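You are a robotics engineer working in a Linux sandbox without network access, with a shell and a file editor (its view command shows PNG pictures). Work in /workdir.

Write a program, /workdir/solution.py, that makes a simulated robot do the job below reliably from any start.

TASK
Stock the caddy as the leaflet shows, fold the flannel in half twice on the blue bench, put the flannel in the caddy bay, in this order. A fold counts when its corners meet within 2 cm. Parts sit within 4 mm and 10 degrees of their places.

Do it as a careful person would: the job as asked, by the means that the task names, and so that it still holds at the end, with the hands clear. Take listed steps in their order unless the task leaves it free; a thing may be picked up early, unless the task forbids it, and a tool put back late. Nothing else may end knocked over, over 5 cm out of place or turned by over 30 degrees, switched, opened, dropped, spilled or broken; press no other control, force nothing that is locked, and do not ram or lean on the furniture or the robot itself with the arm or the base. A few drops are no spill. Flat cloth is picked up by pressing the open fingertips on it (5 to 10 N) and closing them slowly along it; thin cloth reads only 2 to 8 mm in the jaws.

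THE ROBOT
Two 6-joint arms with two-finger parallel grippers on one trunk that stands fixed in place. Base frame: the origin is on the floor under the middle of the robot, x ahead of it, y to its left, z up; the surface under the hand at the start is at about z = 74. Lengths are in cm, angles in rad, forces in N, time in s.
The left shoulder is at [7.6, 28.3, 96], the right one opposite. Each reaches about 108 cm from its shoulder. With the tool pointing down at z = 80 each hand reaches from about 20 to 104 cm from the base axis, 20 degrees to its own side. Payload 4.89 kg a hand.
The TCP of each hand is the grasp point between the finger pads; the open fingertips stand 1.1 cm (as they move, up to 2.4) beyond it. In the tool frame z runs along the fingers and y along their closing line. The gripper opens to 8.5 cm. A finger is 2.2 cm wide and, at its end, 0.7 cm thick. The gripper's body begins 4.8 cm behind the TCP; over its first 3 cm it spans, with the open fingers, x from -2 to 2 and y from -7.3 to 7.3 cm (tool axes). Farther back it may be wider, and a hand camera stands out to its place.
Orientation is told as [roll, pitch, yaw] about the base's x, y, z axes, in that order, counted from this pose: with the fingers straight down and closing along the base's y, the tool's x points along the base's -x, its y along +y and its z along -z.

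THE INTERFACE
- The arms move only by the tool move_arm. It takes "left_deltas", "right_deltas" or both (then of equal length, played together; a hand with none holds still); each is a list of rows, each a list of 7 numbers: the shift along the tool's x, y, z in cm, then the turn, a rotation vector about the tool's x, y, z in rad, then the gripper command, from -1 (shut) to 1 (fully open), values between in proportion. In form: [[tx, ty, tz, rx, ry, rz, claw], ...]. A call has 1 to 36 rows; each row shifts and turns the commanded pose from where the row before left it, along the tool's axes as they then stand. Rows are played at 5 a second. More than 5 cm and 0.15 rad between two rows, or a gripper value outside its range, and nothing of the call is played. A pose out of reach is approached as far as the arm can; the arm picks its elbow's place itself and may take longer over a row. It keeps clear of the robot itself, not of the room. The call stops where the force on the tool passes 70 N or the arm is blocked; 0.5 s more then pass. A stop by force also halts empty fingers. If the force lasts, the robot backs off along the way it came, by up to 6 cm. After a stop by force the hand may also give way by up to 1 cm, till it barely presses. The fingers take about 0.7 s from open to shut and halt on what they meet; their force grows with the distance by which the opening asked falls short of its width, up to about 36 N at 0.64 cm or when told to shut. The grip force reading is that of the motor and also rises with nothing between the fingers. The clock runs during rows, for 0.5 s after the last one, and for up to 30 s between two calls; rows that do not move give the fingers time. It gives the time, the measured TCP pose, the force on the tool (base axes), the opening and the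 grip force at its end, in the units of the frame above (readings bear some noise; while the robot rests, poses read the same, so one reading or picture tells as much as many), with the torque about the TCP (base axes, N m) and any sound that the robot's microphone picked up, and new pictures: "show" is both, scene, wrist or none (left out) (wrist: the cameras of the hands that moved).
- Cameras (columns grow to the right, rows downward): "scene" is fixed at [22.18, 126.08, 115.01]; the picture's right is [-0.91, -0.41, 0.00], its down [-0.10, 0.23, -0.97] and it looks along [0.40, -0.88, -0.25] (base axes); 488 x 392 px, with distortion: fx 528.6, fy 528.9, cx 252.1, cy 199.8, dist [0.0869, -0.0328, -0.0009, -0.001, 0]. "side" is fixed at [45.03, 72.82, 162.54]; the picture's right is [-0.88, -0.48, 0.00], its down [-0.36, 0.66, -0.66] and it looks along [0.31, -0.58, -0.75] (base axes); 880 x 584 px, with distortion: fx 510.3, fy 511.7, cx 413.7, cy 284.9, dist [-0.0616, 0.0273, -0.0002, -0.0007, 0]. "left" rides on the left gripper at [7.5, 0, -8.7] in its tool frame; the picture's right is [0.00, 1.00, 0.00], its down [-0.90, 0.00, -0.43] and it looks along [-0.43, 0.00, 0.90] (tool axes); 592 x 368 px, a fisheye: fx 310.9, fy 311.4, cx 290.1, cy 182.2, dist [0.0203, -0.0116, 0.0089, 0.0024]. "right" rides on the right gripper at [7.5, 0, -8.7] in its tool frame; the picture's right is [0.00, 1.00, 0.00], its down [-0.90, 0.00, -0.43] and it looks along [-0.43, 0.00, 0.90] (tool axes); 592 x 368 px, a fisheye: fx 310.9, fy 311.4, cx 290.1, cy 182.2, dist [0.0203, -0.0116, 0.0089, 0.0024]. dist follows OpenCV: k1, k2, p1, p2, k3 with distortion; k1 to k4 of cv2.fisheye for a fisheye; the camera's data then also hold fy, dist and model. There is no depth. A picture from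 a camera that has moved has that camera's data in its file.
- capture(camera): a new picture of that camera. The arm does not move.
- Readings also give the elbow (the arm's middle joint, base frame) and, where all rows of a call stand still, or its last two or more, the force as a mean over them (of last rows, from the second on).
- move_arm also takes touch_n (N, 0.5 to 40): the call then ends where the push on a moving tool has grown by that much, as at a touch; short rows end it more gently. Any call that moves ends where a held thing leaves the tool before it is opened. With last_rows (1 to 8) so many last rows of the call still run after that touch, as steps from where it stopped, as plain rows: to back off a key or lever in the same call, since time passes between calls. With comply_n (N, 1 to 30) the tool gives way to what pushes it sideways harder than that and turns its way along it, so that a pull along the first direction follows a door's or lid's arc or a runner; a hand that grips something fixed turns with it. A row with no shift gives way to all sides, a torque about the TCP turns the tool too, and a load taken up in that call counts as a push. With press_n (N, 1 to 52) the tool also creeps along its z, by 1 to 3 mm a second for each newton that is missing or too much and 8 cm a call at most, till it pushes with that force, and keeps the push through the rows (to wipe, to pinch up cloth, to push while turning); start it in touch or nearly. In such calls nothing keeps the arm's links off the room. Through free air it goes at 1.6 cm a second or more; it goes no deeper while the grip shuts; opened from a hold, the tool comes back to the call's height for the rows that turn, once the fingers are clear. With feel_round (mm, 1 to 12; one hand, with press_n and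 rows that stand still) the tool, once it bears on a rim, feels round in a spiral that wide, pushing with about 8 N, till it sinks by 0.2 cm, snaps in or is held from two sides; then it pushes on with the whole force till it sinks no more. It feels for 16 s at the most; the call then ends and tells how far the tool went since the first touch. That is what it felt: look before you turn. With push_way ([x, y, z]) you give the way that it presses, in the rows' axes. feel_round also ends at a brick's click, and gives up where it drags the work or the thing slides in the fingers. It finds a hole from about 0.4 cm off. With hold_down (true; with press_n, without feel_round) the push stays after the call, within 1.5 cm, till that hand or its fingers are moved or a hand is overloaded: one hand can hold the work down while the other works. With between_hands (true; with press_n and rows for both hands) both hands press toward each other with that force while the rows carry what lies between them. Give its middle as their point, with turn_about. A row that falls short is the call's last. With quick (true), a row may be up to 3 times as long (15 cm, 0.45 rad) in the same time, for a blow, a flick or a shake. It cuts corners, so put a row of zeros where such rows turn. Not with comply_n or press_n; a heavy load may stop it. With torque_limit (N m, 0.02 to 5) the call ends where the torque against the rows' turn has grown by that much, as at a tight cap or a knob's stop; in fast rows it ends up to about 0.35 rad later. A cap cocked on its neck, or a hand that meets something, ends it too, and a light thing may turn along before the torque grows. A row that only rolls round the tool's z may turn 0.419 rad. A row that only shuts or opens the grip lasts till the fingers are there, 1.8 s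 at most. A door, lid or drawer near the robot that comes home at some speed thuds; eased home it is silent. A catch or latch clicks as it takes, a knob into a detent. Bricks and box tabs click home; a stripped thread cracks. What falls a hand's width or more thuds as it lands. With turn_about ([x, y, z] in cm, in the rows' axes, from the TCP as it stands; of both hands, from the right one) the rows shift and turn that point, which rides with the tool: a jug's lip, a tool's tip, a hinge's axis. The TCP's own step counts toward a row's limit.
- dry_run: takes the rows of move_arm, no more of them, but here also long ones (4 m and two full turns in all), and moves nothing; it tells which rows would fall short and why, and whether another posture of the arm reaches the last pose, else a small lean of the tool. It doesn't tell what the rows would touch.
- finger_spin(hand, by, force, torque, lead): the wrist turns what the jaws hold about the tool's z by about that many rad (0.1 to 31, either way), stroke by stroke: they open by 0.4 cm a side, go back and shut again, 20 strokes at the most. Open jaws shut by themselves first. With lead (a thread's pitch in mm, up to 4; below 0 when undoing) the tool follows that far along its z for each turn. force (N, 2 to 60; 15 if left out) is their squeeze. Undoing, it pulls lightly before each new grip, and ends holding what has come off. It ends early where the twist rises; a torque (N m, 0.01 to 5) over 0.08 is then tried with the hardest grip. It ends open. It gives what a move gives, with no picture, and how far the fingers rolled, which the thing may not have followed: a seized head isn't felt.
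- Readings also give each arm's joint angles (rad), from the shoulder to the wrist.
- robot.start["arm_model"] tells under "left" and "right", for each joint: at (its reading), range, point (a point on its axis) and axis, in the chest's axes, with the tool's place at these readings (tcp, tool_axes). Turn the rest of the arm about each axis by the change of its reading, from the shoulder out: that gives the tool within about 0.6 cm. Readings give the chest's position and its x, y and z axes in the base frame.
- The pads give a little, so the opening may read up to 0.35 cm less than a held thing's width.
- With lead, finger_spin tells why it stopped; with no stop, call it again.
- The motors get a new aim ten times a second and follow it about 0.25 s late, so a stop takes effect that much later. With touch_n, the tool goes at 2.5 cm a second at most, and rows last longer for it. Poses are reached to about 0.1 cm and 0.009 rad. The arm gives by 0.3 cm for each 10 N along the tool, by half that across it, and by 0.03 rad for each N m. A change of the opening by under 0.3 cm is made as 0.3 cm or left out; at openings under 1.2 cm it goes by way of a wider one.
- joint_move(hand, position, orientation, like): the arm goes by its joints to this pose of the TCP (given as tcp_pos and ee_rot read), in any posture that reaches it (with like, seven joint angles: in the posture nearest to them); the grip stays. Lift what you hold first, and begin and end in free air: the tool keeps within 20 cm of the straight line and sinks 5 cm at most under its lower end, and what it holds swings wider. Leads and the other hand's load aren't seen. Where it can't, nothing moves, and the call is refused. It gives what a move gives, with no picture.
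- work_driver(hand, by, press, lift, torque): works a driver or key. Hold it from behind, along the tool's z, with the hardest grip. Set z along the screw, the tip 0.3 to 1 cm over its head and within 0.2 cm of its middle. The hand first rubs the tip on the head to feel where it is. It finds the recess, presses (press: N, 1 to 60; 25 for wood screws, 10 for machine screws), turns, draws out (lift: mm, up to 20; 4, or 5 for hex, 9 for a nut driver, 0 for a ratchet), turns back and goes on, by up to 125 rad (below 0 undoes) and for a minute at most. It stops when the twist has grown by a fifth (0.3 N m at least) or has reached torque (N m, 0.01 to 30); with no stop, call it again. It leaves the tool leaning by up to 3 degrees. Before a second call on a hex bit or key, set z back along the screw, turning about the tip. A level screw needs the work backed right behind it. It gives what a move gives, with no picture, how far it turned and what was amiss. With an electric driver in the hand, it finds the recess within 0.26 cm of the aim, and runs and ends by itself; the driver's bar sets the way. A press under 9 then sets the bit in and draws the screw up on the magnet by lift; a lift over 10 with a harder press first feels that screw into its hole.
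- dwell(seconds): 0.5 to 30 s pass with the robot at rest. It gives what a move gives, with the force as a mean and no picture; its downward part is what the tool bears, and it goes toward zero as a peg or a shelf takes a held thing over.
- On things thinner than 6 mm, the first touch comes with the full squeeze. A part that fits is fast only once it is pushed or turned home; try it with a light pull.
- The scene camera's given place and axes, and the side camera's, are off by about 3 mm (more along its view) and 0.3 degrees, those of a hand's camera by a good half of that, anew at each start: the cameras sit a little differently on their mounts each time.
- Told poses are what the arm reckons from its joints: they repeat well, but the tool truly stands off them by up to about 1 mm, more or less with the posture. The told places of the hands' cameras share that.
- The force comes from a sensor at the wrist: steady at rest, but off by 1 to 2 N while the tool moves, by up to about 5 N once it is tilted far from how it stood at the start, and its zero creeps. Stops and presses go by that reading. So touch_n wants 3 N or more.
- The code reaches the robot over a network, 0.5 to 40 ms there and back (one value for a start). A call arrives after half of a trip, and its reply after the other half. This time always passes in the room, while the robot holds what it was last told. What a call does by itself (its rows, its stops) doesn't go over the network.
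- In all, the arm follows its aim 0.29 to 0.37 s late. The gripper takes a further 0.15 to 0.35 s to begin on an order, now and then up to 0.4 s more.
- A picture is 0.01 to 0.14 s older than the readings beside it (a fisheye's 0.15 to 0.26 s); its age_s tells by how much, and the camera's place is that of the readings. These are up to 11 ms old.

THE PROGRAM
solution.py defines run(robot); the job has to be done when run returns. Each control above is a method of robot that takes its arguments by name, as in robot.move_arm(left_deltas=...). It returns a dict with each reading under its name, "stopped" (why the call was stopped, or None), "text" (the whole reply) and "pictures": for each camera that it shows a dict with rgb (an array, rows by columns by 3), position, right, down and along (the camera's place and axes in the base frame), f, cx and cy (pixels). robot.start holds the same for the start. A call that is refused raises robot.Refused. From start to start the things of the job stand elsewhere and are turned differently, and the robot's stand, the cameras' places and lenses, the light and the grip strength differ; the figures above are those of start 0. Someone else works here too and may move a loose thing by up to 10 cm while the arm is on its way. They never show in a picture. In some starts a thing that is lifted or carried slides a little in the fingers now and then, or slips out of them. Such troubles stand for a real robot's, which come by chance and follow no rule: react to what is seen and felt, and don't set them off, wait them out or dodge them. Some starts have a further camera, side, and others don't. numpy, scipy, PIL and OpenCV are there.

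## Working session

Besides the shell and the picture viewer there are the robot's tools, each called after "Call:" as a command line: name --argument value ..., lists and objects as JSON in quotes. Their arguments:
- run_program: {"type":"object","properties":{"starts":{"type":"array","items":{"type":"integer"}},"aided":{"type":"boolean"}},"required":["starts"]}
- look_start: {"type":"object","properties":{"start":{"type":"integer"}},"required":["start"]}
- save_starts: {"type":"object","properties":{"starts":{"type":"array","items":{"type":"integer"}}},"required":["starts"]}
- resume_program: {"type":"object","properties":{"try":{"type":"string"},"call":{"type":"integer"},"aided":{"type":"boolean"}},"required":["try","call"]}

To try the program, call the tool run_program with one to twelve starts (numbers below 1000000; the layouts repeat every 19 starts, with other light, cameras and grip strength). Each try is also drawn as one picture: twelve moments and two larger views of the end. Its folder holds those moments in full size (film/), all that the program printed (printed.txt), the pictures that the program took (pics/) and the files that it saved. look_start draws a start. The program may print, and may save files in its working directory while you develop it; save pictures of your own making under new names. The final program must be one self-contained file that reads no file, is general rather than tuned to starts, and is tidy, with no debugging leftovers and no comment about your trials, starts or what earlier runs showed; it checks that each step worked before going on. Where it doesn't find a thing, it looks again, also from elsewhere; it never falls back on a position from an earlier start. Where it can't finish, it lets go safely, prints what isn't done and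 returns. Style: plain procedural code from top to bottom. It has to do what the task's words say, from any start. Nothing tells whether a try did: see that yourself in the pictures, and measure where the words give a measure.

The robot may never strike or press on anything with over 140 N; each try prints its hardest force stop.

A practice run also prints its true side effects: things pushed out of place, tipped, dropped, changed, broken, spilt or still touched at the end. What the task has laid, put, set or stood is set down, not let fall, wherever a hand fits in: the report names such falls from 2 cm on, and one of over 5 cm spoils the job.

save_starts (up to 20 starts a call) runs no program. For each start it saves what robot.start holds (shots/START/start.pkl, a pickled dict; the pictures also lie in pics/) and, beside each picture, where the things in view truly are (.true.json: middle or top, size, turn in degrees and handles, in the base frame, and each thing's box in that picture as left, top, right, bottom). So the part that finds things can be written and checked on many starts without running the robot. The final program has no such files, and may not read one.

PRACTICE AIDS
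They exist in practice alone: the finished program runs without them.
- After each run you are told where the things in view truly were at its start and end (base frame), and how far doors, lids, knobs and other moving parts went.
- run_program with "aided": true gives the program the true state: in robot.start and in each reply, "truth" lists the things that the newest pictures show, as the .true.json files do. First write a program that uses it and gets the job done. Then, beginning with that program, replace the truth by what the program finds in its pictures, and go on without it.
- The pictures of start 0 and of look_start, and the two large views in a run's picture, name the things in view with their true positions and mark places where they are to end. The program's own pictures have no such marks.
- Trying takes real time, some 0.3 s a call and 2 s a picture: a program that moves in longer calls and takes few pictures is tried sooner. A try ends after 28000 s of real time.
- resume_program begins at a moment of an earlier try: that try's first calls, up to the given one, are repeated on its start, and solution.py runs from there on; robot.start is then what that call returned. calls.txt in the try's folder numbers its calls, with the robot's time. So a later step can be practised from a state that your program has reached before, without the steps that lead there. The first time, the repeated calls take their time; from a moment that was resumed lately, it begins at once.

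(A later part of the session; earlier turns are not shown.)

```bash
cd /workdir && cat src/f_spread.py
```

```text
# ---------------------------------------------------------------- handling the flannel

TIP = 2.4
LIP = 0.9
NIP = 2.4
HANG = 32.0
AHEAD = np.array([1.0, 0.0])


def tip_of(hand):
    return place_of(hand) + TIP * axes_of(hand)[:, 2]


def yaw_of(hand):
    return yaw_and_lean(axes_of(hand))[0]


def holds(hand):
    return state["asked"][hand] == 0 and opening(hand) > 0.08


def tip_pose(hand, xy, height, yaw):
    """The pose that has the fingertips there, leaning outward no more than the arm needs."""
    away = outward(hand, xy)
    for short in range(30):
        for lean in np.arange(0.0, min(0.6 + 0.03 * height, 1.1), 0.02):
            axes = tool_axes(yaw, lean * away)
            position = at_height(xy[:2] - short * away, BENCH_Z + height) - TIP * axes[:, 2]
            if spare_reach(hand, position, axes) > 1.5:
                return position, axes
    raise Trouble("the flannel is out of reach")


def carry(ways, step=2.5, rest=1):
    """Takes the fingertips through lists of (xy, height over the bench, yaw), and checks that the flannel came along."""
    arrived = travel({hand: [tip_pose(hand, *point) for point in way] for hand, way in ways.items()}, step=step, rest=rest)
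    if not all(holds(hand) for hand in ways):
        raise Trouble("the flannel slipped out of the fingers")
    if not arrived:
        raise Trouble("an arm was stopped while it carried the flannel")


def pinch_axes(hand, spot, yaw_wish=0.0):
    """Tool axes that close along the way into the cloth, as nearly as the arm can. None if it is out of reach."""
    best = (math.inf, None)
    for turn in np.radians(np.arange(-40, 41, 10)):
        for flip in (-math.pi / 2, math.pi / 2):
            yaw = wrap(bearing(spot["inward"]) + flip + turn)
            along = heading(yaw) * np.sign(heading(yaw) @ outward(hand, spot["tip"]))
            for lean in np.arange(0.0, 0.51, 0.05):
                axes = tool_axes(yaw, lean * along)
                position = at_height(spot["tip"] + 2.5 * spot["inward"], BENCH_Z + 3) - TIP * axes[:, 2]
                if abs(yaw) < 2.7 and spare_reach(hand, position, axes) > 1.0:
                    cost = abs(turn) + 2 * lean + 0.1 * abs(yaw - yaw_wish)
                    if cost < best[0]:
                        best = (cost, axes)
                    break
    return best[1]


def look_closely(hand, spot):
    """The same spot of the outline, as the hand sees it from near."""
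    points, real = flannel_outline([look(hand)])
    if "apex" in spot:
        alike = [corner for corner in find_corners(points, real)
                 if np.linalg.norm(corner["tip"] - spot["tip"]) < 2.0 and corner["inward"] @ spot["inward"] > 0.8]
        if alike:
            return {**spot, **alike[0]}
    distance = np.linalg.norm(points - spot["tip"], axis=1) + 10 * ~real
    if distance.min() > 2.5:
        raise Trouble("the flannel is not where it was")
    return {**spot, "tip": points[distance.argmin()]}


def hover(spots, axes):
    """Brings the hands over their spots and gives these as seen from there."""
    yaws = {hand: yaw_and_lean(axes[hand])[0] for hand in spots}
    travel({hand: [(*tip_pose(hand, spot["tip"] + 2.5 * heading(yaws[hand]) + spot["inward"], 11.0, yaws[hand]), 5.0)]
            for hand, spot in spots.items()}, rest=2)
    return {hand: look_closely(hand, spot) for hand, spot in spots.items()}


def pinch(hand, spot, axes, width=NIP, lip=LIP, press=6.0):
    """Presses both fingertips on the cloth just inside its edge and draws the outer one up to the inner one."""
    inner = np.sign(axes[:2, 1] @ spot["inward"])
    closing = at_height(unit(axes[:2, 1]) * inner, 0.0)
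    low = at_height(spot["tip"] + (lip + width / 2) * spot["inward"], BENCH_Z) - TIP * axes[:, 2]
    move(hand, low + UP * 4.0, axes, width, step=2.5)
    move(hand, low - UP * 0.8, axes, step=0.4, touch_n=4.0)
    start = place_of(hand)
    widths = [width, width, *np.linspace(width, 0.9, int(width / 0.5))[1:], 0.0, 0.0, 0.0]
    play({hand: [(start + closing * (width - opened) / 2, axes, opened) for opened in widths]}, press_n=press)
    log("PINCH", hand, spot["tip"], width, "h", round(start[2] - low[2], 2), "w", opening(hand), state["reply"][hand + "_grip_force"], "ypl", np.r_[yaw_and_lean(axes)])  #DEV
    state["pinch", hand] = {"inner": inner, "width": width, "depth": lip + width, "inward": spot["inward"]}
    return 0.08 < opening(hand) < 1.6


def take(spots, yaw_wishes, width=NIP):
    """Pinches the flannel at a spot for each hand. Where that fails it looks again and takes a wider pinch."""
    axes = {hand: pinch_axes(hand, spot, yaw_wishes[hand]) for hand, spot in spots.items()}
    for hand, spot in hover(spots, axes).items():
        for wider in (0.0, 1.0, 2.2):
            if wider:
                travel({hand: [(None, None, width + wider), (place_of(hand) + UP * 3.0,)]}, rest=1)
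                spot = hover({hand: spot}, axes)[hand]
            if pinch(hand, spot, axes[hand], width + wider):
                break
        else:
            raise Trouble("the fingers did not catch the flannel")


def rise(*hands):
    """Takes the fingers off the cloth, wide open so that none of it stays on them."""
    travel({hand: [(place_of(hand) + UP * 2.0,), (place_of(hand) + UP * 3.5, None, 5.0)] for hand in hands}, step=1.0)
    travel({hand: [(*tip_pose(hand, tip_of(hand), 12.0, yaw_of(hand)), OPEN)] for hand in hands}, step=2.5)


def release(*hands):
    travel({hand: [(None, None, 1.5), (None, None, 3.0)] for hand in hands}, rest=2)
    rise(*hands)


def unpinch(*hands):
    """Presses each held tuck on the bench and strokes it flat again, by moving the outer finger outward."""
    for hand in hands:
        axes, grip = axes_of(hand), state["pinch", hand]
        closing = at_height(unit(axes[:2, 1]) * grip["inner"], 0.0)
        move(hand, place_of(hand) - UP * (tip_of(hand)[2] - BENCH_Z + 0.5), axes, step=0.3, touch_n=3.0)
        start, width = place_of(hand), grip["width"] + 0.6
        widths = [0.0, 0.0, *np.linspace(0.7, width, int(width / 0.55)), width, width]
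        play({hand: [(start - closing * opened / 2, axes, opened) for opened in widths]}, press_n=4.0)
        move(hand, place_of(hand) + UP * 1.5, axes, step=0.8)
    rise(*hands)


def best_place(footprint, sweep, reached):
    """Where a footprint lies clear and on the bench, with a clear sweep, and each hand reaches its point of it."""
    places = MAP_XY[::4, ::4].reshape(-1, 2)
    places = places[map_value(state["inside"], places, -9.0) > 0]
    room = map_value(state["room"], places[:, None] + np.vstack([footprint, sweep]), 9.0).min(1)
    inside = map_value(state["inside"], places[:, None] + footprint, -9.0).min(1)
    far = np.max([np.linalg.norm(places + offset - shoulder(hand)[:2], axis=1) for hand, offset in reached], 0)
    score = np.minimum(room, 5.0) + 2 * np.minimum(inside, 4.0) - 0.02 * far - 0.2 * np.maximum(far - 88, 0) - 2 * np.maximum(far - 97, 0)
    log("place", places[score.argmax()], room[score.argmax()], inside[score.argmax()], far[score.argmax()])  #DEV
    return places[score.argmax()]


def strip(way, runs, half_widths):
    """Points that cover a shape which lies along `way` and has these half widths."""
    return np.array([run * way + side * across(way) for run in np.linspace(runs[0], runs[-1], 2 + int((runs[-1] - runs[0]) / 2))
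                     for side in np.linspace(-1, 1, 11) * np.interp(run, runs, half_widths)])


def yaw_toward(hand, way):
    """The yaw, near the present one, that has the held cloth's interior lie along `way`."""
    yaw = wrap(bearing(way) - state["pinch", hand]["inner"] * math.pi / 2)
    return yaw if abs(yaw) < 2.2 else wrap(yaw + math.pi)


def draw_out(hand):
    """Lifts the flannel until it hangs free and lays it down drawn out long, across the bench. Gives the way it trails."""
    way = heading(1.35 * SIDE[hand])
    footprint = strip(way, (-38, -24, 0), (4, 9, 3))
    end = best_place(footprint, footprint, [(hand, np.zeros(2)), (hand, -22 * way), (OTHER[hand], -32 * way)])
    state["flannel"] = end - 17 * way
    yaw = yaw_toward(hand, -way)
    carry({hand: [(tip_of(hand), 18.0, yaw_of(hand)), (end - 18 * way, 42.0, yaw), (end - 41 * way, 42.0, yaw)]}, step=3.5, rest=2)
    ft("hang", True)  #DEV
    carry({hand: [(end - 22 * way, 21.0, yaw), (end - 4 * way, 4.0, yaw), (end, 1.0, yaw)]})
    return -way


def span_held():
    return np.linalg.norm(tip_of("left") - tip_of("right"))


def pair_way(points, span, yaws):
    """Ways for two hands that hold the flannel `span` apart, from (xy of their middle, height)."""
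    return {hand: [(xy + [0.0, SIDE[hand] * span / 2], height, yaws[hand]) for xy, height in points] for hand in HANDS}


def lift_pair():
    """Lifts the flannel with both hands, side by side, and pulls it taut between them. Gives the span and the hands' yaws."""
    turn = math.pi / 2 - bearing(tip_of("left") - tip_of("right"))
    yaws = {hand: np.clip(yaw_of(hand) + turn, -2.4, 2.4) for hand in HANDS}
    span = span_held() - 1.0
    over = state["lane"] + 12 * AHEAD
    middle = (tip_of("left") + tip_of("right"))[:2] / 2
    ways = pair_way([((middle + over) / 2, 26.0), (over, HANG + 1)], span, yaws)
    carry({hand: [(tip_of(hand)[:2] + 0.1 * (middle - tip_of(hand)[:2]), 7.0, yaw_of(hand))] + ways[hand] for hand in HANDS}, step=3.0)
    travel({hand: [tip_pose(hand, *way[0])] for hand, way in pair_way([(over, HANG + 1)], 44.0, yaws).items()}, step=0.25, touch_n=3.0)
    log("SPAN", span + 1.0, "->", span_held(), "w", [opening(h) for h in HANDS], yaws)  #DEV
    return span_held() - 1.0, yaws


def lay_out(span, yaws, way, sheet):
    """Drags the hanging flannel onto the bench along `way`, as a whole sheet or as a triangle."""
    depth = 28.0 if sheet else 25.0
    footprint = strip(way, (-depth, -depth / 4, 3.0), (15.0, 15.0, 15.0) if sheet else (9.0, span / 2 + 5, span / 2 + 3))
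    reached = [(hand, np.array([0.0, SIDE[hand] * span / 2]) - run * way) for hand in HANDS for run in (0.0, depth - 2)]
    end = best_place(footprint, footprint - 4.0 * way, reached)
    state["flannel"] = end - depth / 2 * way
    carry(pair_way([(end - (depth + 6) * way, HANG)], span, yaws), step=3.0, rest=3)
    ft("hang", True)  #DEV
    carry(pair_way([(end - 19 * way, 16.5), (end - 3 * way, 3.5), (end + 0.5 * way, 2.0), (end, 0.9)], span, yaws), step=2.0)


def free_edges(points, real):
    """Spots on the outline that keep off its corners, so that no corner gets creased."""
    tips = np.array([corner["tip"] for corner in find_corners(points, real)] + [[0.0, 0.0]])
    return [edge_spot(points, index) for index in range(0, len(points), 10)
            if real[np.arange(index - 10, index + 10) % len(real)].all() and np.linalg.norm(tips - points[index], axis=1).min() > 4.0]


def within_reach(hand, spot):
    clear = min(map_value(state[name], spot["tip"][None])[0] for name in ("room", "inside")) > 1.5
    return clear and SIDE[hand] * spot["tip"][1] > -28 and pinch_axes(hand, spot) is not None


def beside(corner):
    """A place on the straighter of a corner's two edges, well clear of its tip."""
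    return corner["apex"] + 7.0 * corner["arms"][np.argmax(corner["lengths"])]


def nearest_spot(hand, points, real, aim):
    spots = sorted(free_edges(points, real), key=lambda spot: np.linalg.norm(spot["tip"] - aim))
    return next((spot for spot in spots if within_reach(hand, spot)), None)


def spread(points, real):
    """Takes the flannel near two opposite corners and lays it down with one fold, so that corners stand out."""
    corners = find_corners(points, real)
    aim = beside(corners[0]) if corners else points[points[:, 0].argmin()]
    hand = "left" if aim[1] > -5 else "right"
    spot = nearest_spot(hand, points, real, aim) or nearest_spot(hand := OTHER[hand], points, real, aim)
    for tries_left in (2, 1, 0):
        if spot is None:
            raise Trouble("no edge of the flannel is in reach")
        park(OTHER[hand])
        take({hand: spot}, {hand: 0.0}, 3.0)
        way, held, hand = draw_out(hand), tip_of(hand)[:2], OTHER[hand]
        travel({hand: [(*watching_pose(hand, held + 30 * way, 32.0), OPEN)]}, step=4.8, rest=2)
        points, real = flannel_outline([look(hand)])
        farthest = points[((points - held) @ way).argmax()]
        corners = [corner for corner in find_corners(points, real) if np.linalg.norm(corner["tip"] - farthest) < 3.0]
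        spot = nearest_spot(hand, points, real, beside(corners[0]) if corners else farthest - 5.0 * way)
        length = np.linalg.norm(farthest - held)
        log("KITE", length, farthest, [(c["tip"], round(c["score"], 1), c["lengths"]) for c in corners], spot and spot["tip"]); ft("kite")  #DEV
        if spot is not None and length > (31 if tries_left else 26):
            break
        release(OTHER[hand])
    else:
        raise Trouble("the flannel does not draw out")
    take({hand: spot}, {hand: 0.0}, 3.0)
    lay_out(*lift_pair(), AHEAD, sheet=False)
    release(*HANDS)


def lower_flannel():
    """After a mishap: lays down what the hands still hold and takes them up."""
    holding = [hand for hand in HANDS if holds(hand)]
    empty = [hand for hand in HANDS if hand not in holding]
    if empty:
        travel({hand: [(None, None, 3.0)] for hand in empty if state["asked"][hand] < 3.0} or {empty[0]: [()]}, rest=2)
        travel({hand: [(*tip_pose(hand, tip_of(hand), max(tip_of(hand)[2] - BENCH_Z, 12.0), yaw_of(hand)), OPEN)] for hand in empty}, step=2.0)
        park(*empty)
    if holding and tip_of(holding[0])[2] > BENCH_Z + 4:
        state["flannel"] = state["lane"] + 12 * AHEAD
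        apart = min(span_held(), 26.0) / 2 * (len(holding) - 1)
        travel({hand: [tip_pose(hand, state["lane"] + [run, apart * SIDE[hand]], height, yaw_of(hand))
                       for run, height in ((6.0, HANG), (20.0, 3.0))] for hand in holding}, step=2.5)
    if holding:
        release(*holding)
```

```bash
cd /workdir && cat src/g_fold.py; cat dev/m3.py; cat build.py
```

```text
# ---------------------------------------------------------------- folding the flannel

def edge_pairs(points, real):
    """A corner and the farthest place of an edge that starts at it, as (merit, the two spots, whether both are corners)."""
    corners, pairs = find_corners(points, real), []
    for corner in corners:
        for index, arm in enumerate(corner["arms"]):
            if corner["score"] < 0.2 or corner["lengths"][index] < 3.5:
                continue
            for other in corners:
                gap = other["apex"] - corner["apex"]
                if abs(np.linalg.norm(gap) - SHEET + 0.6) < 1.5 and unit(gap) @ arm > 0.96 and unit(gap) @ other["arms"][1 - index] < -0.96:
                    pairs.append((corner["score"] + 2.0 + other["score"], (corner, other), True))
            run, off = (points - corner["apex"]) @ arm, (points - corner["apex"]) @ across(arm)
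            facing = np.array([across(unit(way)) for way in np.roll(points, -10, 0) - np.roll(points, 10, 0)]) @ corner["arms"][1 - index]
            onward = real & (np.abs(off) < 0.4 + 0.05 * run) & (facing > 0.9) & (run < SHEET - 5)
            if onward.any() and run[onward].max() > 20:
                far = np.argmax(run * onward)
                pairs.append((corner["score"] + 0.1 * (run[far] - SHEET), (corner, edge_spot(points, far)), False))
    return pairs


def choose_pair(points, real, trailing):
    """The best two spots of one edge that the hands can take: (spots, the way into the cloth along x, both are corners)."""
    flat = cv2.contourArea(points.astype(np.float32)) > 0.9 * SHEET ** 2
    choices = []
    for merit, pair, corners in edge_pairs(points, real):
        spots = dict(zip(HANDS, sorted(pair, key=lambda spot: -spot["tip"][1])))
        gap = spots["left"]["tip"] - spots["right"]["tip"]
        inward = AHEAD * np.sign(-across(gap) @ (pair[0]["inward"] + pair[1]["inward"]))
        if gap[1] > 15 and all(within_reach(hand, spot) for hand, spot in spots.items()):
            choices.append((merit + (3.0 * inward[0] if flat else -1.0 * inward @ trailing), spots, inward, corners))
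    choices.sort(key=lambda choice: -choice[0])
    log("choices", flat, round(cv2.contourArea(points.astype(np.float32))), [(round(c[0], 1), c[1]["left"]["tip"], c[1]["right"]["tip"], c[2][0], c[3]) for c in choices[:4]])  #DEV
    return choices[0][1:] if choices else None


def lay_half(near, way, offsets, yaws):
    """Lays the hanging flannel down along `way` from `near` on, and brings its held end most of the way back."""
    def ways(*points):
        return {hand: [(near + run * way + offsets[hand], height, yaws[hand]) for run, height in points] for hand in offsets}

    carry(ways((-6.0, HANG - 1)), step=3.0, rest=3)
    ft("hang", True)  #DEV
    carry(ways((10.0, 17.0), (22.0, 7.0)), step=2.0)
    ft("laid", True)  #DEV
    carry(ways((19.0, 9.0), (14.0, 10.5), (8.5, 8.0)), step=1.5, rest=2)


def lower_corner(hand, expected, inward):
    """The corner of the lower layer that the hand sees near this place, or None."""
    found = [corner for corner in find_corners(*flannel_outline([look(hand)]))
             if np.linalg.norm(corner["apex"] - expected) < 6.0 and corner["inward"] @ inward > 0.85]
    log("target", hand, expected, [(c["apex"], round(c["score"], 1), round(c["blunt"], 1), round(c["angle"], 2)) for c in found]); ft("half way")  #DEV
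    return found[0] if found else None


def bring_down(ends, way, yaws):
    """Lowers the held end onto these places and lets go of it."""
    carry({hand: [(end + 2.5 * way, 5.0, yaws[hand]), (end - 0.6 * way, 2.2, yaws[hand]), (end, 0.9, yaws[hand])]
           for hand, end in ends.items()}, step=1.2)
    log("ends", ends); ft("down", True)  #DEV
    unpinch(*ends)


def fold_sheet(span, yaws):
    """Folds the flannel that hangs by two corners. Tells whether its other two corners were where they belong."""
    offsets = {hand: np.array([0.0, SIDE[hand] * span / 2]) for hand in HANDS}
    near = state["lane"]
    state["flannel"] = near + 8 * AHEAD
    lay_half(near, AHEAD, offsets, yaws)
    corners = {hand: lower_corner(hand, near + [0.0, SIDE[hand] * SHEET / 2], unit([1.0, -SIDE[hand]])) for hand in HANDS}
    if None in corners.values() or abs(np.linalg.norm(corners["left"]["apex"] - corners["right"]["apex"]) - SHEET + 0.5) > 1.6:
        carry(pair_way([(near + 12 * AHEAD, HANG)], span, yaws), step=3.0)
        return False
    middle = (corners["left"]["apex"] + corners["right"]["apex"]) / 2
    along = unit(corners["left"]["apex"] - corners["right"]["apex"])
    way = -across(along)
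    ends = {hand: middle + SIDE[hand] * along * (span + 0.4) / 2 + way * state["pinch", hand]["depth"] * math.sqrt(0.5) for hand in HANDS}
    bring_down(ends, way, {hand: yaws[hand] + bearing(way) for hand in HANDS})
    return True


def fit_box(points):
    """The rectangle that the outline follows: its middle, the way of its sides that lie nearest to y, its sizes across and along that."""
    (x, y), _, degrees = cv2.minAreaRect(points.astype(np.float32))
    along = heading(math.pi / 2 + wrap(math.radians(degrees), math.pi / 2))
    frame = np.array([-across(along), along])
    local = (points - [x, y]) @ frame.T
    half = np.abs(local).max(0)
    sides = np.array([[np.median(local[(sign * local[:, axis] > half[axis] / 2) & (np.abs(local[:, 1 - axis]) < 0.7 * half[1 - axis]), axis])
                       for sign in (-1, 1)] for axis in (0, 1)])
    return np.array([x, y]) + sides.mean(1) @ frame, along, sides[:, 1] - sides[:, 0]


def check_fold(size):
    """Looks whether the flannel lies as a neat rectangle of this size, and gives that."""
    points, _ = overview()
    middle, along, sizes = fit_box(points)
    corners = middle + box_points(*[(-side / 2, side / 2) for side in sizes], (0,))[:, :2] @ np.array([-across(along), along])
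    gaps = [np.linalg.norm(points - corner, axis=1).min() for corner in corners]
    log("BOX", middle, along, sizes, np.array(gaps))  #DEV
    if np.abs(sizes - size).max() > 1.8 or max(gaps) > 2.5:
        raise Trouble("the fold is not neat")
    return middle, along, sizes


def first_fold():
    """Spreads the flannel until two neighbouring corners lie free, and folds it by them."""
    trailing, lifts = -AHEAD, 0
    for _ in range(6):
        points, real = overview()
        choice = choose_pair(points, real, trailing) if lifts < 3 else None
        keep("round")  #DEV
        if choice is None:
            spread(points, real)
            trailing, lifts = -AHEAD, 0
            continue
        spots, inward, corners = choice
        turn = bearing(spots["left"]["tip"] - spots["right"]["tip"]) - math.pi / 2
        take(spots, {hand: turn + SIDE[hand] * inward[0] * math.pi / 4 for hand in HANDS})
        span, yaws = lift_pair()
        whole = span + 1.0 + sum(state["pinch", hand]["depth"] for hand in HANDS) * math.sqrt(0.5)
        if corners and inward[0] > 0 and abs(whole - SHEET) < 1.5 and fold_sheet(span, yaws):
            return check_fold((SHEET / 2, SHEET))
        lay_out(span, yaws, -inward, sheet=True)
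        unpinch(*HANDS)
        trailing, lifts = inward, lifts + 1
    raise Trouble("the flannel does not spread")


def second_fold(middle, along, sizes):
    """Takes both layers at the middle of the right end, and folds that end onto the other one."""
    way = across(AHEAD)
    park("left")
    take({"right": {"tip": middle - along * sizes[1] / 2, "inward": along}}, {"right": 0.0}, 3.0)
    inside = (tip_of("right")[:2] - middle) @ -across(along) + sizes[0] / 2
    yaw = yaw_toward("right", way)
    half = strip(way, (0.0, 16.0), (8.0, 8.0))
    near = best_place(half, strip(way, (-6.0, 22.0), (9.0, 9.0)), [("right", 22 * way), ("left", -5 * way)])
    state["flannel"] = near + 8 * way
    held = tip_of("right")[:2]
    carry({"right": [(held + 4 * along, 9.0, yaw_of("right")), (held + 12 * along, HANG - 1, yaw)]}, step=3.0)
    lay_half(near, way, {"right": np.zeros(2)}, {"right": yaw})
    corner = lower_corner("right", near - inside * AHEAD, unit(AHEAD + way))
    if corner is None:
        raise Trouble("the flannel's lower end is not square")
    way = heading(bearing(corner["inward"]) + math.pi / 4)
    end = corner["apex"] - inside * across(way) + state["pinch", "right"]["depth"] * way
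    bring_down({"right": end}, way, {"right": yaw_toward("right", way)})
    return check_fold((SHEET / 2, SHEET / 2))


def put_in_bay(middle, along, sizes):
    """Takes the folded flannel by its four corners, so that they stay together, and lays it in the middle of the bay."""
    inward = unit(along - across(along))
    corner = middle - sizes[1] / 2 * along + sizes[0] / 2 * across(along)
    park("left")
    take({"right": {"tip": corner, "apex": corner, "inward": inward}}, {"right": -math.pi / 4}, 3.0)
    bay, floor = from_caddy(state["caddy"], BAY_MIDDLE)[:2], 0.5
    way = heading(state["caddy"][2] - math.pi / 4)
    length = np.linalg.norm(sizes) - state["pinch", "right"]["depth"]
    end = bay + (length - np.linalg.norm(sizes) / 2) * way
    yaw, held = yaw_toward("right", -way), tip_of("right")[:2]
    carry({"right": [(held + 3 * inward, 7.0, yaw_of("right")), (held + 9 * inward, length + 7, yaw_of("right"))]}, step=2.0)
    ft("lifted", True)  #DEV
    carry({"right": [(end - (length + 1) * way, length + 7, yaw), (end - (length + 1) * way, length + 2, yaw)]}, step=2.0, rest=3)
    ft("over bay", True)  #DEV
    carry({"right": [(end - 0.55 * length * way, floor + 0.62 * length, yaw), (end - 2 * way, floor + 3.5, yaw),
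                     (end + 0.5 * way, floor + 2.4, yaw), (end, floor + 1.4, yaw)]}, step=1.5)
    ft("in bay", True)  #DEV
    unpinch("right")
    view_from_above("right", bay, 22.0)
    ft("END")  #DEV


def find_flannel():
    views = survey()
    note_room(views)
    points, _ = flannel_outline(views)
    state["flannel"] = points.mean(0)
    state["lane"] = best_place(strip(AHEAD, (0.0, 16.0), (15.0, 15.0)), strip(AHEAD, (-4.0, 20.0), (15.0, 15.0)),
                               [(hand, np.array([20.0, SIDE[hand] * 13])) for hand in HANDS])


def fold_and_stow():
    find_flannel()
    for _ in range(3):
        try:
            box = first_fold()
            state["box"] = box; keep("fold 1")  #DEV
            box = second_fold(*box)
            state["box"] = box; keep("fold 2")  #DEV
            put_in_bay(*box)
            return
        except Trouble as trouble:
            log("TROUBLE", trouble)  #DEV
            lower_flannel()
    raise Trouble("the flannel is not folded and in the bay")


def run(robot):
    begin(robot); state["calls"] = 200
    state["caddy"] = np.array([82.4, -43.2, 0.0, 76.3])
    try:
        fold_and_stow()
    except Trouble as t:
        log('END', t); print('END', t)
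import sys,glob
def build(extra=None,final=False):
    t=''.join(open(f).read() for f in sorted(glob.glob('/workdir/src/*.py')))
    if extra: t+='\n\n'+open(extra).read()
    if final: t=''.join(l for l in t.splitlines(True) if '#DEV' not in l)
    return t
if __name__=='__main__':
    a=sys.argv[1] if len(sys.argv)>1 else None
    t=build(None if a in(None,'final') else a,a=='final'); compile(t,'solution.py','exec'); open('/workdir/solution.py','w').write(t)
```

```bash
cd /workdir && cat src/b_caddy.py src/c_parts.py
```

```text
# ---------------------------------------------------------------- finding the caddy

# The caddy's own frame: x from the pockets toward the bay, origin in its middle.
CADDY_SIZE = np.array([30.5, 22.5])
DECK = 2.3
BAY_MIDDLE = np.array([3.8, 0.0])
POCKETS = {"jar": ((-11.52, 7.77), (4.6,)), "brush": ((-9.71, -1.1), (2.84, 9.3)),
           "eraser": ((-13.51, -1.1), (2.25, 5.03)),
           "white dauber": ((-13.41, -8.57), (1.72,)), "red dauber": ((-9.61, -8.57), (1.72,))}


def from_caddy(caddy, points):
    """Base-frame places of points on the deck; caddy is (x, y, yaw, deck height)."""
    points = np.asarray(points, float)
    xy = caddy[:2] + points[..., :1] * heading(caddy[2]) + points[..., 1:2] * across(heading(caddy[2]))
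    return np.concatenate([xy, np.full(xy.shape[:-1] + (1,), caddy[3])], -1)


def caddy_clouds():
    """Convex point sets that cover the caddy and what stands in its pockets."""
    boxes = (box_points((-15.3, 15.3), (-11.3, 11.3), (-DECK, 0.7)), box_points((-14.7, -8.3), (-9.8, 10.0), (0.0, 3.9)))
    return [from_caddy(state["caddy"], box[:, :2]) + box[:, 2:] * UP for box in boxes]


def rim_points(names):
    """Points on the pockets' rims, with the direction from the pocket onto the deck."""
    points, normals = [], []
    for name in names:
        middle, size = POCKETS[name]
        if len(size) == 1:
            for angle in np.linspace(0, 2 * math.pi, int(12 + 8 * size[0]), endpoint=False):
                normals.append(heading(angle))
                points.append(middle + heading(angle) * size[0] / 2)
            continue
        for normal in np.array([[1, 0], [-1, 0], [0, 1], [0, -1]]):
            half = abs(across(normal) @ size) / 2 - 0.3
            for offset in np.linspace(-half, half, int(4 + 4 * half)):
                normals.append(normal)
                points.append(middle + normal * size / 2 + across(normal) * offset)
    return np.array(points), np.array(normals, float)


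def rim_sightings(view, caddy, names, span):
    """Where the picture steps from dark pocket to light deck, within `span` of each rim point."""
    points, normals = rim_points(names)
    offsets = np.arange(-span - 0.1, span + 0.11, 0.02)
    pixels = project(view, from_caddy(caddy, points[:, None] + normals[:, None] * offsets[:, None]))
    profile = sample(view["colour"][..., 0], pixels)
    slope = ndimage.gaussian_filter1d(profile, 2.5, axis=1, order=1, mode="nearest")[:, 5:-5] / 0.02
    best = slope.argmax(1)
    rows = np.arange(len(best))
    warmth = sample(view["red"] - view["blue"], pixels[rows, np.minimum(best + 17, len(offsets) - 1)])
    visible = sample(view["seen"], pixels).min(1) > 0.5
    good = visible & (slope[rows, best] > 0.8) & (best > 0) & (best < slope.shape[1] - 1) & (abs(warmth - 1.0) < 0.45)
    return points[good], normals[good], pixels[rows, best + 5][good]


def fit_caddy(views, caddy, names, calibrate=False, spans=(0.7, 0.35, 0.25)):
    """Fits the caddy to its pockets' rims, and with `calibrate` the right camera's mount and the deck height too.

    Gives the caddy, the mount and how many rim points a picture agrees on.
    """
    mount = state["mount"]["right"]

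    def unpack(values):
        return (values[:4], values[4:]) if calibrate else (np.r_[values, caddy[3]], mount)

    def misfit(values):
        pose, trial = unpack(values)
        turn = np.array([heading(pose[2]), across(heading(pose[2]))]).T
        errors = [(((on_level(mounted(view, trial), pixels, pose[3])[:, :2] - pose[:2]) @ turn - points) * normals).sum(1)
                  for view, (points, normals, pixels) in zip(views, sightings)]
        prior = np.r_[trial[:3] / 0.2, trial[3:] / 0.003, (pose[3] - BENCH_Z - DECK) / 0.05] * 0.12
        return np.concatenate(errors + [prior])

    agreeing = 0
    for span in spans:
        sightings = [rim_sightings(mounted(view, mount), caddy, names, span) for view in views]
        start = np.r_[caddy, mount] if calibrate else caddy[:3]
        fit = least_squares(misfit, start, loss="cauchy", f_scale=span / 4, x_scale="jac")
        caddy, mount = unpack(fit.x)
        agreeing = (np.abs(fit.fun[:-7]) < 0.08).sum() / len(views)
    return caddy, mount, agreeing


def spot_caddy(views):
    """Rough pose of the caddy from its outline and its pockets, or None."""
    evidence = 0
    for view in views:
        wood = (abs(view["red"] - 0.53) < 0.13) & (abs(view["blue"] + 0.55) < 0.17)
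        evidence = evidence + to_map(view, (2.0 * wood - 1) * view["seen"], BENCH_Z + DECK)
    evidence = np.pad(np.clip(evidence, -1, 1).astype(np.float32), 88)[::2, ::2]
    grid = 2 * CELL * np.stack(np.mgrid[-44:45, -44:45], -1)
    best = (0.45, None)
    for yaw in np.radians(np.arange(-180, 180, 3)):
        local = grid @ np.array([heading(yaw), across(heading(yaw))]).T
        beyond = (np.abs(local) - CADDY_SIZE / 2).max(-1)
        template = np.where(beyond < 0, 1.0, np.where(beyond < 2, -1.0, 0.0))
        for middle, size in POCKETS.values():
            gap = np.abs(local - middle)
            template[np.hypot(*gap.T).T < size[0] / 2 if len(size) == 1 else (gap < np.array(size) / 2).all(-1)] = -3.0
        score = cv2.matchTemplate(evidence, template.astype(np.float32), cv2.TM_CCORR) / np.abs(template).sum()
        if score.max() > best[0]:
            cell = np.array(np.unravel_index(score.argmax(), score.shape))
            best = (score.max(), np.r_[MAP_ORIGIN + 2 * CELL * cell, yaw, BENCH_Z + DECK])
    return best[1]


# ---------------------------------------------------------------- finding the parts

def rings(*levels):
    return np.array([[*radius * heading(angle), z] for radius, z in levels
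                     for angle in np.linspace(0, 2 * math.pi, 24, endpoint=False)])


def slab(length, width, low, high, bevel=0.0):
    sizes = np.array([length, width, high - low]) / 2
    cuts = [sizes - bevel * (1 - axis) for axis in np.eye(3)]
    return np.vstack([box_points(*[(-half, half) for half in cut]) for cut in cuts]) + UP * (low + high) / 2


# Ranges of log red/green, log blue/green and log brightness, relative to the bench.
COLOURS = {"gold": ((0.2, 0.56), (-3.0, -0.75), (-1.2, 2.0)), "label": ((0.12, 0.6), (-0.48, -0.15), (-2.5, 0.7)),
           "wood": ((0.24, 0.46), (-0.6, -0.33), (-1.6, 0.5)), "bristle": ((0.13, 0.4), (-0.39, -0.15), (-3.0, -0.3)),
           "rubber": ((0.17, 0.33), (-0.6, -0.39), (-0.9, 1.2)), "white": ((0.11, 0.27), (-0.35, -0.17), (-0.2, 1.3)),
           "red": ((0.62, 2.0), (-0.56, -0.05), (-1.8, 0.3)), "flannel": ((0.56, 1.3), (-2.5, -0.68), (-3.0, 1.0))}
HANDLE = ("wood", rings((0.75, -2.95), (0.75, 1.45)))
HEAD = rings((1.2, 1.45), (1.2, 2.45), (0.7, 2.95))
UPRIGHT = np.eye(3)
UPSIDE_DOWN = spin([math.pi, 0, 0])
ON_SIDE = spin([math.pi / 2, 0, 0])
ON_END = spin([0, math.pi / 2, 0])
LYING = spin([0, math.pi / 2 - 0.1, 0])

# Convex pieces about the middle of the upright part, the telling colour first, and the ways that it can rest.
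PARTS = {
    "jar": ([("gold", rings((2.2, 1.2), (2.2, 2.3))), ("label", rings((2.15, -2.3), (2.15, 1.2)))],
            [UPRIGHT, ON_END, UPSIDE_DOWN]),
    "brush": ([("bristle", slab(8.2, 2.3, -0.2, 1.9, 0.1)), ("wood", slab(9.0, 2.6, -1.9, -0.2, 0.25))],
              [UPRIGHT, ON_SIDE, UPSIDE_DOWN, ON_END]),
    "eraser": ([("rubber", slab(4.8, 2.0, -1.7, 1.7, 0.05))], [UPRIGHT, ON_SIDE, ON_END]),
    "white dauber": ([("white", HEAD), HANDLE], [UPRIGHT, LYING, UPSIDE_DOWN]),
    "red dauber": ([("red", HEAD), HANDLE], [UPRIGHT, LYING, UPSIDE_DOWN])}
ROUND = ("jar", "white dauber", "red dauber")


def coloured(view, name):
    ranges = zip((view["red"], view["blue"], view["light"]), COLOURS[name])
    return np.all([(low < value) & (value < high) for value, (low, high) in ranges], 0) & view["seen"]


def clouds_of(name, middle, axes):
    return [middle + points @ axes.T for _, points in PARTS[name][0]]


def half_height(name, axes):
    """From the part's middle down to its lowest point."""
    return -np.vstack(clouds_of(name, 0, axes))[:, 2].min()


def evidence_for(view, name):
    """Images of what is not bench, of the part's telling colour, and of where each of the two can be trusted."""
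    if name not in view:
        warm = view["colour"][..., 0] - view["colour"][..., 2]
        solid = np.clip(warm / np.maximum(cv2.dilate(warm, disc(3)), 0.3 * np.exp(view["light"]) + 0.05), 0, 1)
        solid[view["red"] - view["blue"] > 0.6] = np.maximum(solid, 0.6)[view["red"] - view["blue"] > 0.6]
        own = [coloured(view, colour) for colour, _ in PARTS[name][0]]
        foreign = ((solid > 0.6) & ~np.any(own, 0)).astype(np.uint8)
        foreign = cv2.dilate(cv2.morphologyEx(foreign, cv2.MORPH_OPEN, disc(2)), disc(2)) > 0
        view[name] = (solid, cv2.GaussianBlur(own[0].astype(np.float32), (0, 0), 1), view["seen"] & ~foreign, view["seen"])
    return view[name]


def coverage(view, cloud, pixels, softness):
    corners = cv2.convexHull(project(view, cloud).astype(np.float32))[:, 0]
    sides = np.roll(corners, -1, 0) - corners
    normals = sides[:, ::-1] * [1, -1] / (np.linalg.norm(sides, axis=1, keepdims=True) + 1e-6)
    beyond = (pixels @ normals.T - (corners * normals).sum(1)).max(1)
    return 0.5 - 0.5 * np.tanh(beyond / softness)


def fit_part(view, name, pose_of, values, prior=None, rounds=2, steps=8):
    """Tunes the values behind pose_of(values) = (middle, axes) to the picture. Gives them and the match, up to 1."""
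    solid, telling, trusted, seen = evidence_for(view, name)

    def drawn(trial):
        clouds = clouds_of(name, *pose_of(trial))
        covers = [coverage(view, cloud, pixels, 0.9 + 0.4 * stride) for cloud in clouds]
        nearest = np.argmin([np.linalg.norm(cloud.mean(0) - view["position"]) for cloud in clouds])
        return np.max(covers, 0), covers[0] * (1 - covers[nearest]) if nearest else covers[0]

    def misfit(trial):
        whole, key = drawn(trial)
        errors = np.r_[(whole - solid[cells]) * trusted[cells], 0.4 * (key - telling[cells]) * seen[cells]]
        return errors if prior is None else np.r_[errors, prior(trial)]

    values = np.array(values, float)
    for _ in range(rounds):
        near = hull_mask(view, clouds_of(name, *pose_of(values)), 10)
        stride = 1 + int(math.sqrt(near.sum() / 2500))
        cells = tuple(stride * index for index in np.nonzero(near[::stride, ::stride]))
        pixels = np.stack(cells[::-1], 1).astype(np.float32)
        if len(pixels) < 50:
            return values, 0.0
        for _ in range(steps):
            errors = misfit(values)
            slopes = np.array([(misfit(values + nudge) - errors) / 0.01 for nudge in 0.01 * np.eye(len(values))])
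            change = np.linalg.solve(slopes @ slopes.T + np.eye(len(values)), -slopes @ errors)
            values += np.clip(change, -0.5, 0.5)
            if np.abs(change).max() < 0.005:
                break
    whole, key = drawn(values)
    rim = ndimage.binary_dilation(hull_mask(view, clouds_of(name, *pose_of(values))), iterations=6)[cells] * seen[cells]
    shape = np.abs(whole - solid[cells]) * trusted[cells] + whole * ~trusted[cells]
    wrong = (shape * rim).sum() / (whole.sum() + 1) + 0.5 * (np.abs(key - telling[cells]) * rim).sum() / (key.sum() + 0.2 * whole.sum() + 1)
    return values, 1 - wrong - 0.5 * (whole * ~seen[cells]).sum() / (whole.sum() + 1)


def fit_resting(view, name, rest, xy, yaw, **options):
    height = BENCH_Z + half_height(name, rest)

    def pose_of(values):
        return at_height(values, height), spin(values[2] / 3 * UP) @ rest

    values, match = fit_part(view, name, pose_of, [*xy, 3 * yaw], prior=lambda trial: [trial[2] - 3 * yaw], **options)
    middle, axes = pose_of(values)
    return {"name": name, "middle": middle, "axes": axes, "rest": rest, "yaw": values[2] / 3, "match": match}


def spot_part(view, name, allowed):
    """The best match of the part resting on the bench within the map `allowed`, or None."""
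    pieces, rests = PARTS[name]
    labels, count = ndimage.label(cv2.morphologyEx(coloured(view, pieces[0][0]).astype(np.uint8), cv2.MORPH_OPEN, disc(1)))
    guesses = []
    for label in range(1, count + 1):
        pixels = np.argwhere(labels == label)[:, ::-1]
        points = on_level(view, pixels, BENCH_Z + 3)
        area = len(pixels) * (np.linalg.norm(points.mean(0) - view["position"]) / view["focal"][0]) ** 2
        if not 1.2 < area < 50 or map_value(allowed, points.mean(0)[None])[0] < 0.5:
            continue
        for rest in rests:
            key = rest @ pieces[0][1].mean(0)
            seat = on_level(view, pixels.mean(0), BENCH_Z + half_height(name, rest) + key[2])
            turns = 1 if name in ROUND and abs(rest[2, 2]) > 0.9 else 6 if name == "eraser" or abs(rest[2, 2]) > 0.9 else 12
            for yaw in np.arange(turns) * math.pi / 6:
                guesses.append(fit_resting(view, name, rest, (seat - spin(yaw * UP) @ key)[:2], yaw, rounds=1, steps=0))
    guesses.sort(key=lambda part: -part["match"])
    short = [part for rest in rests for part in [guess for guess in guesses if guess["rest"] is rest][:3]]
    fits = [fit_resting(view, name, part["rest"], part["middle"][:2], part["yaw"]) for part in short]
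    best = max(fits, key=lambda part: part["match"] + 0.04 * (part["rest"] is UPRIGHT), default=None)
    return best if best and best["match"] > 0.0 else None
```

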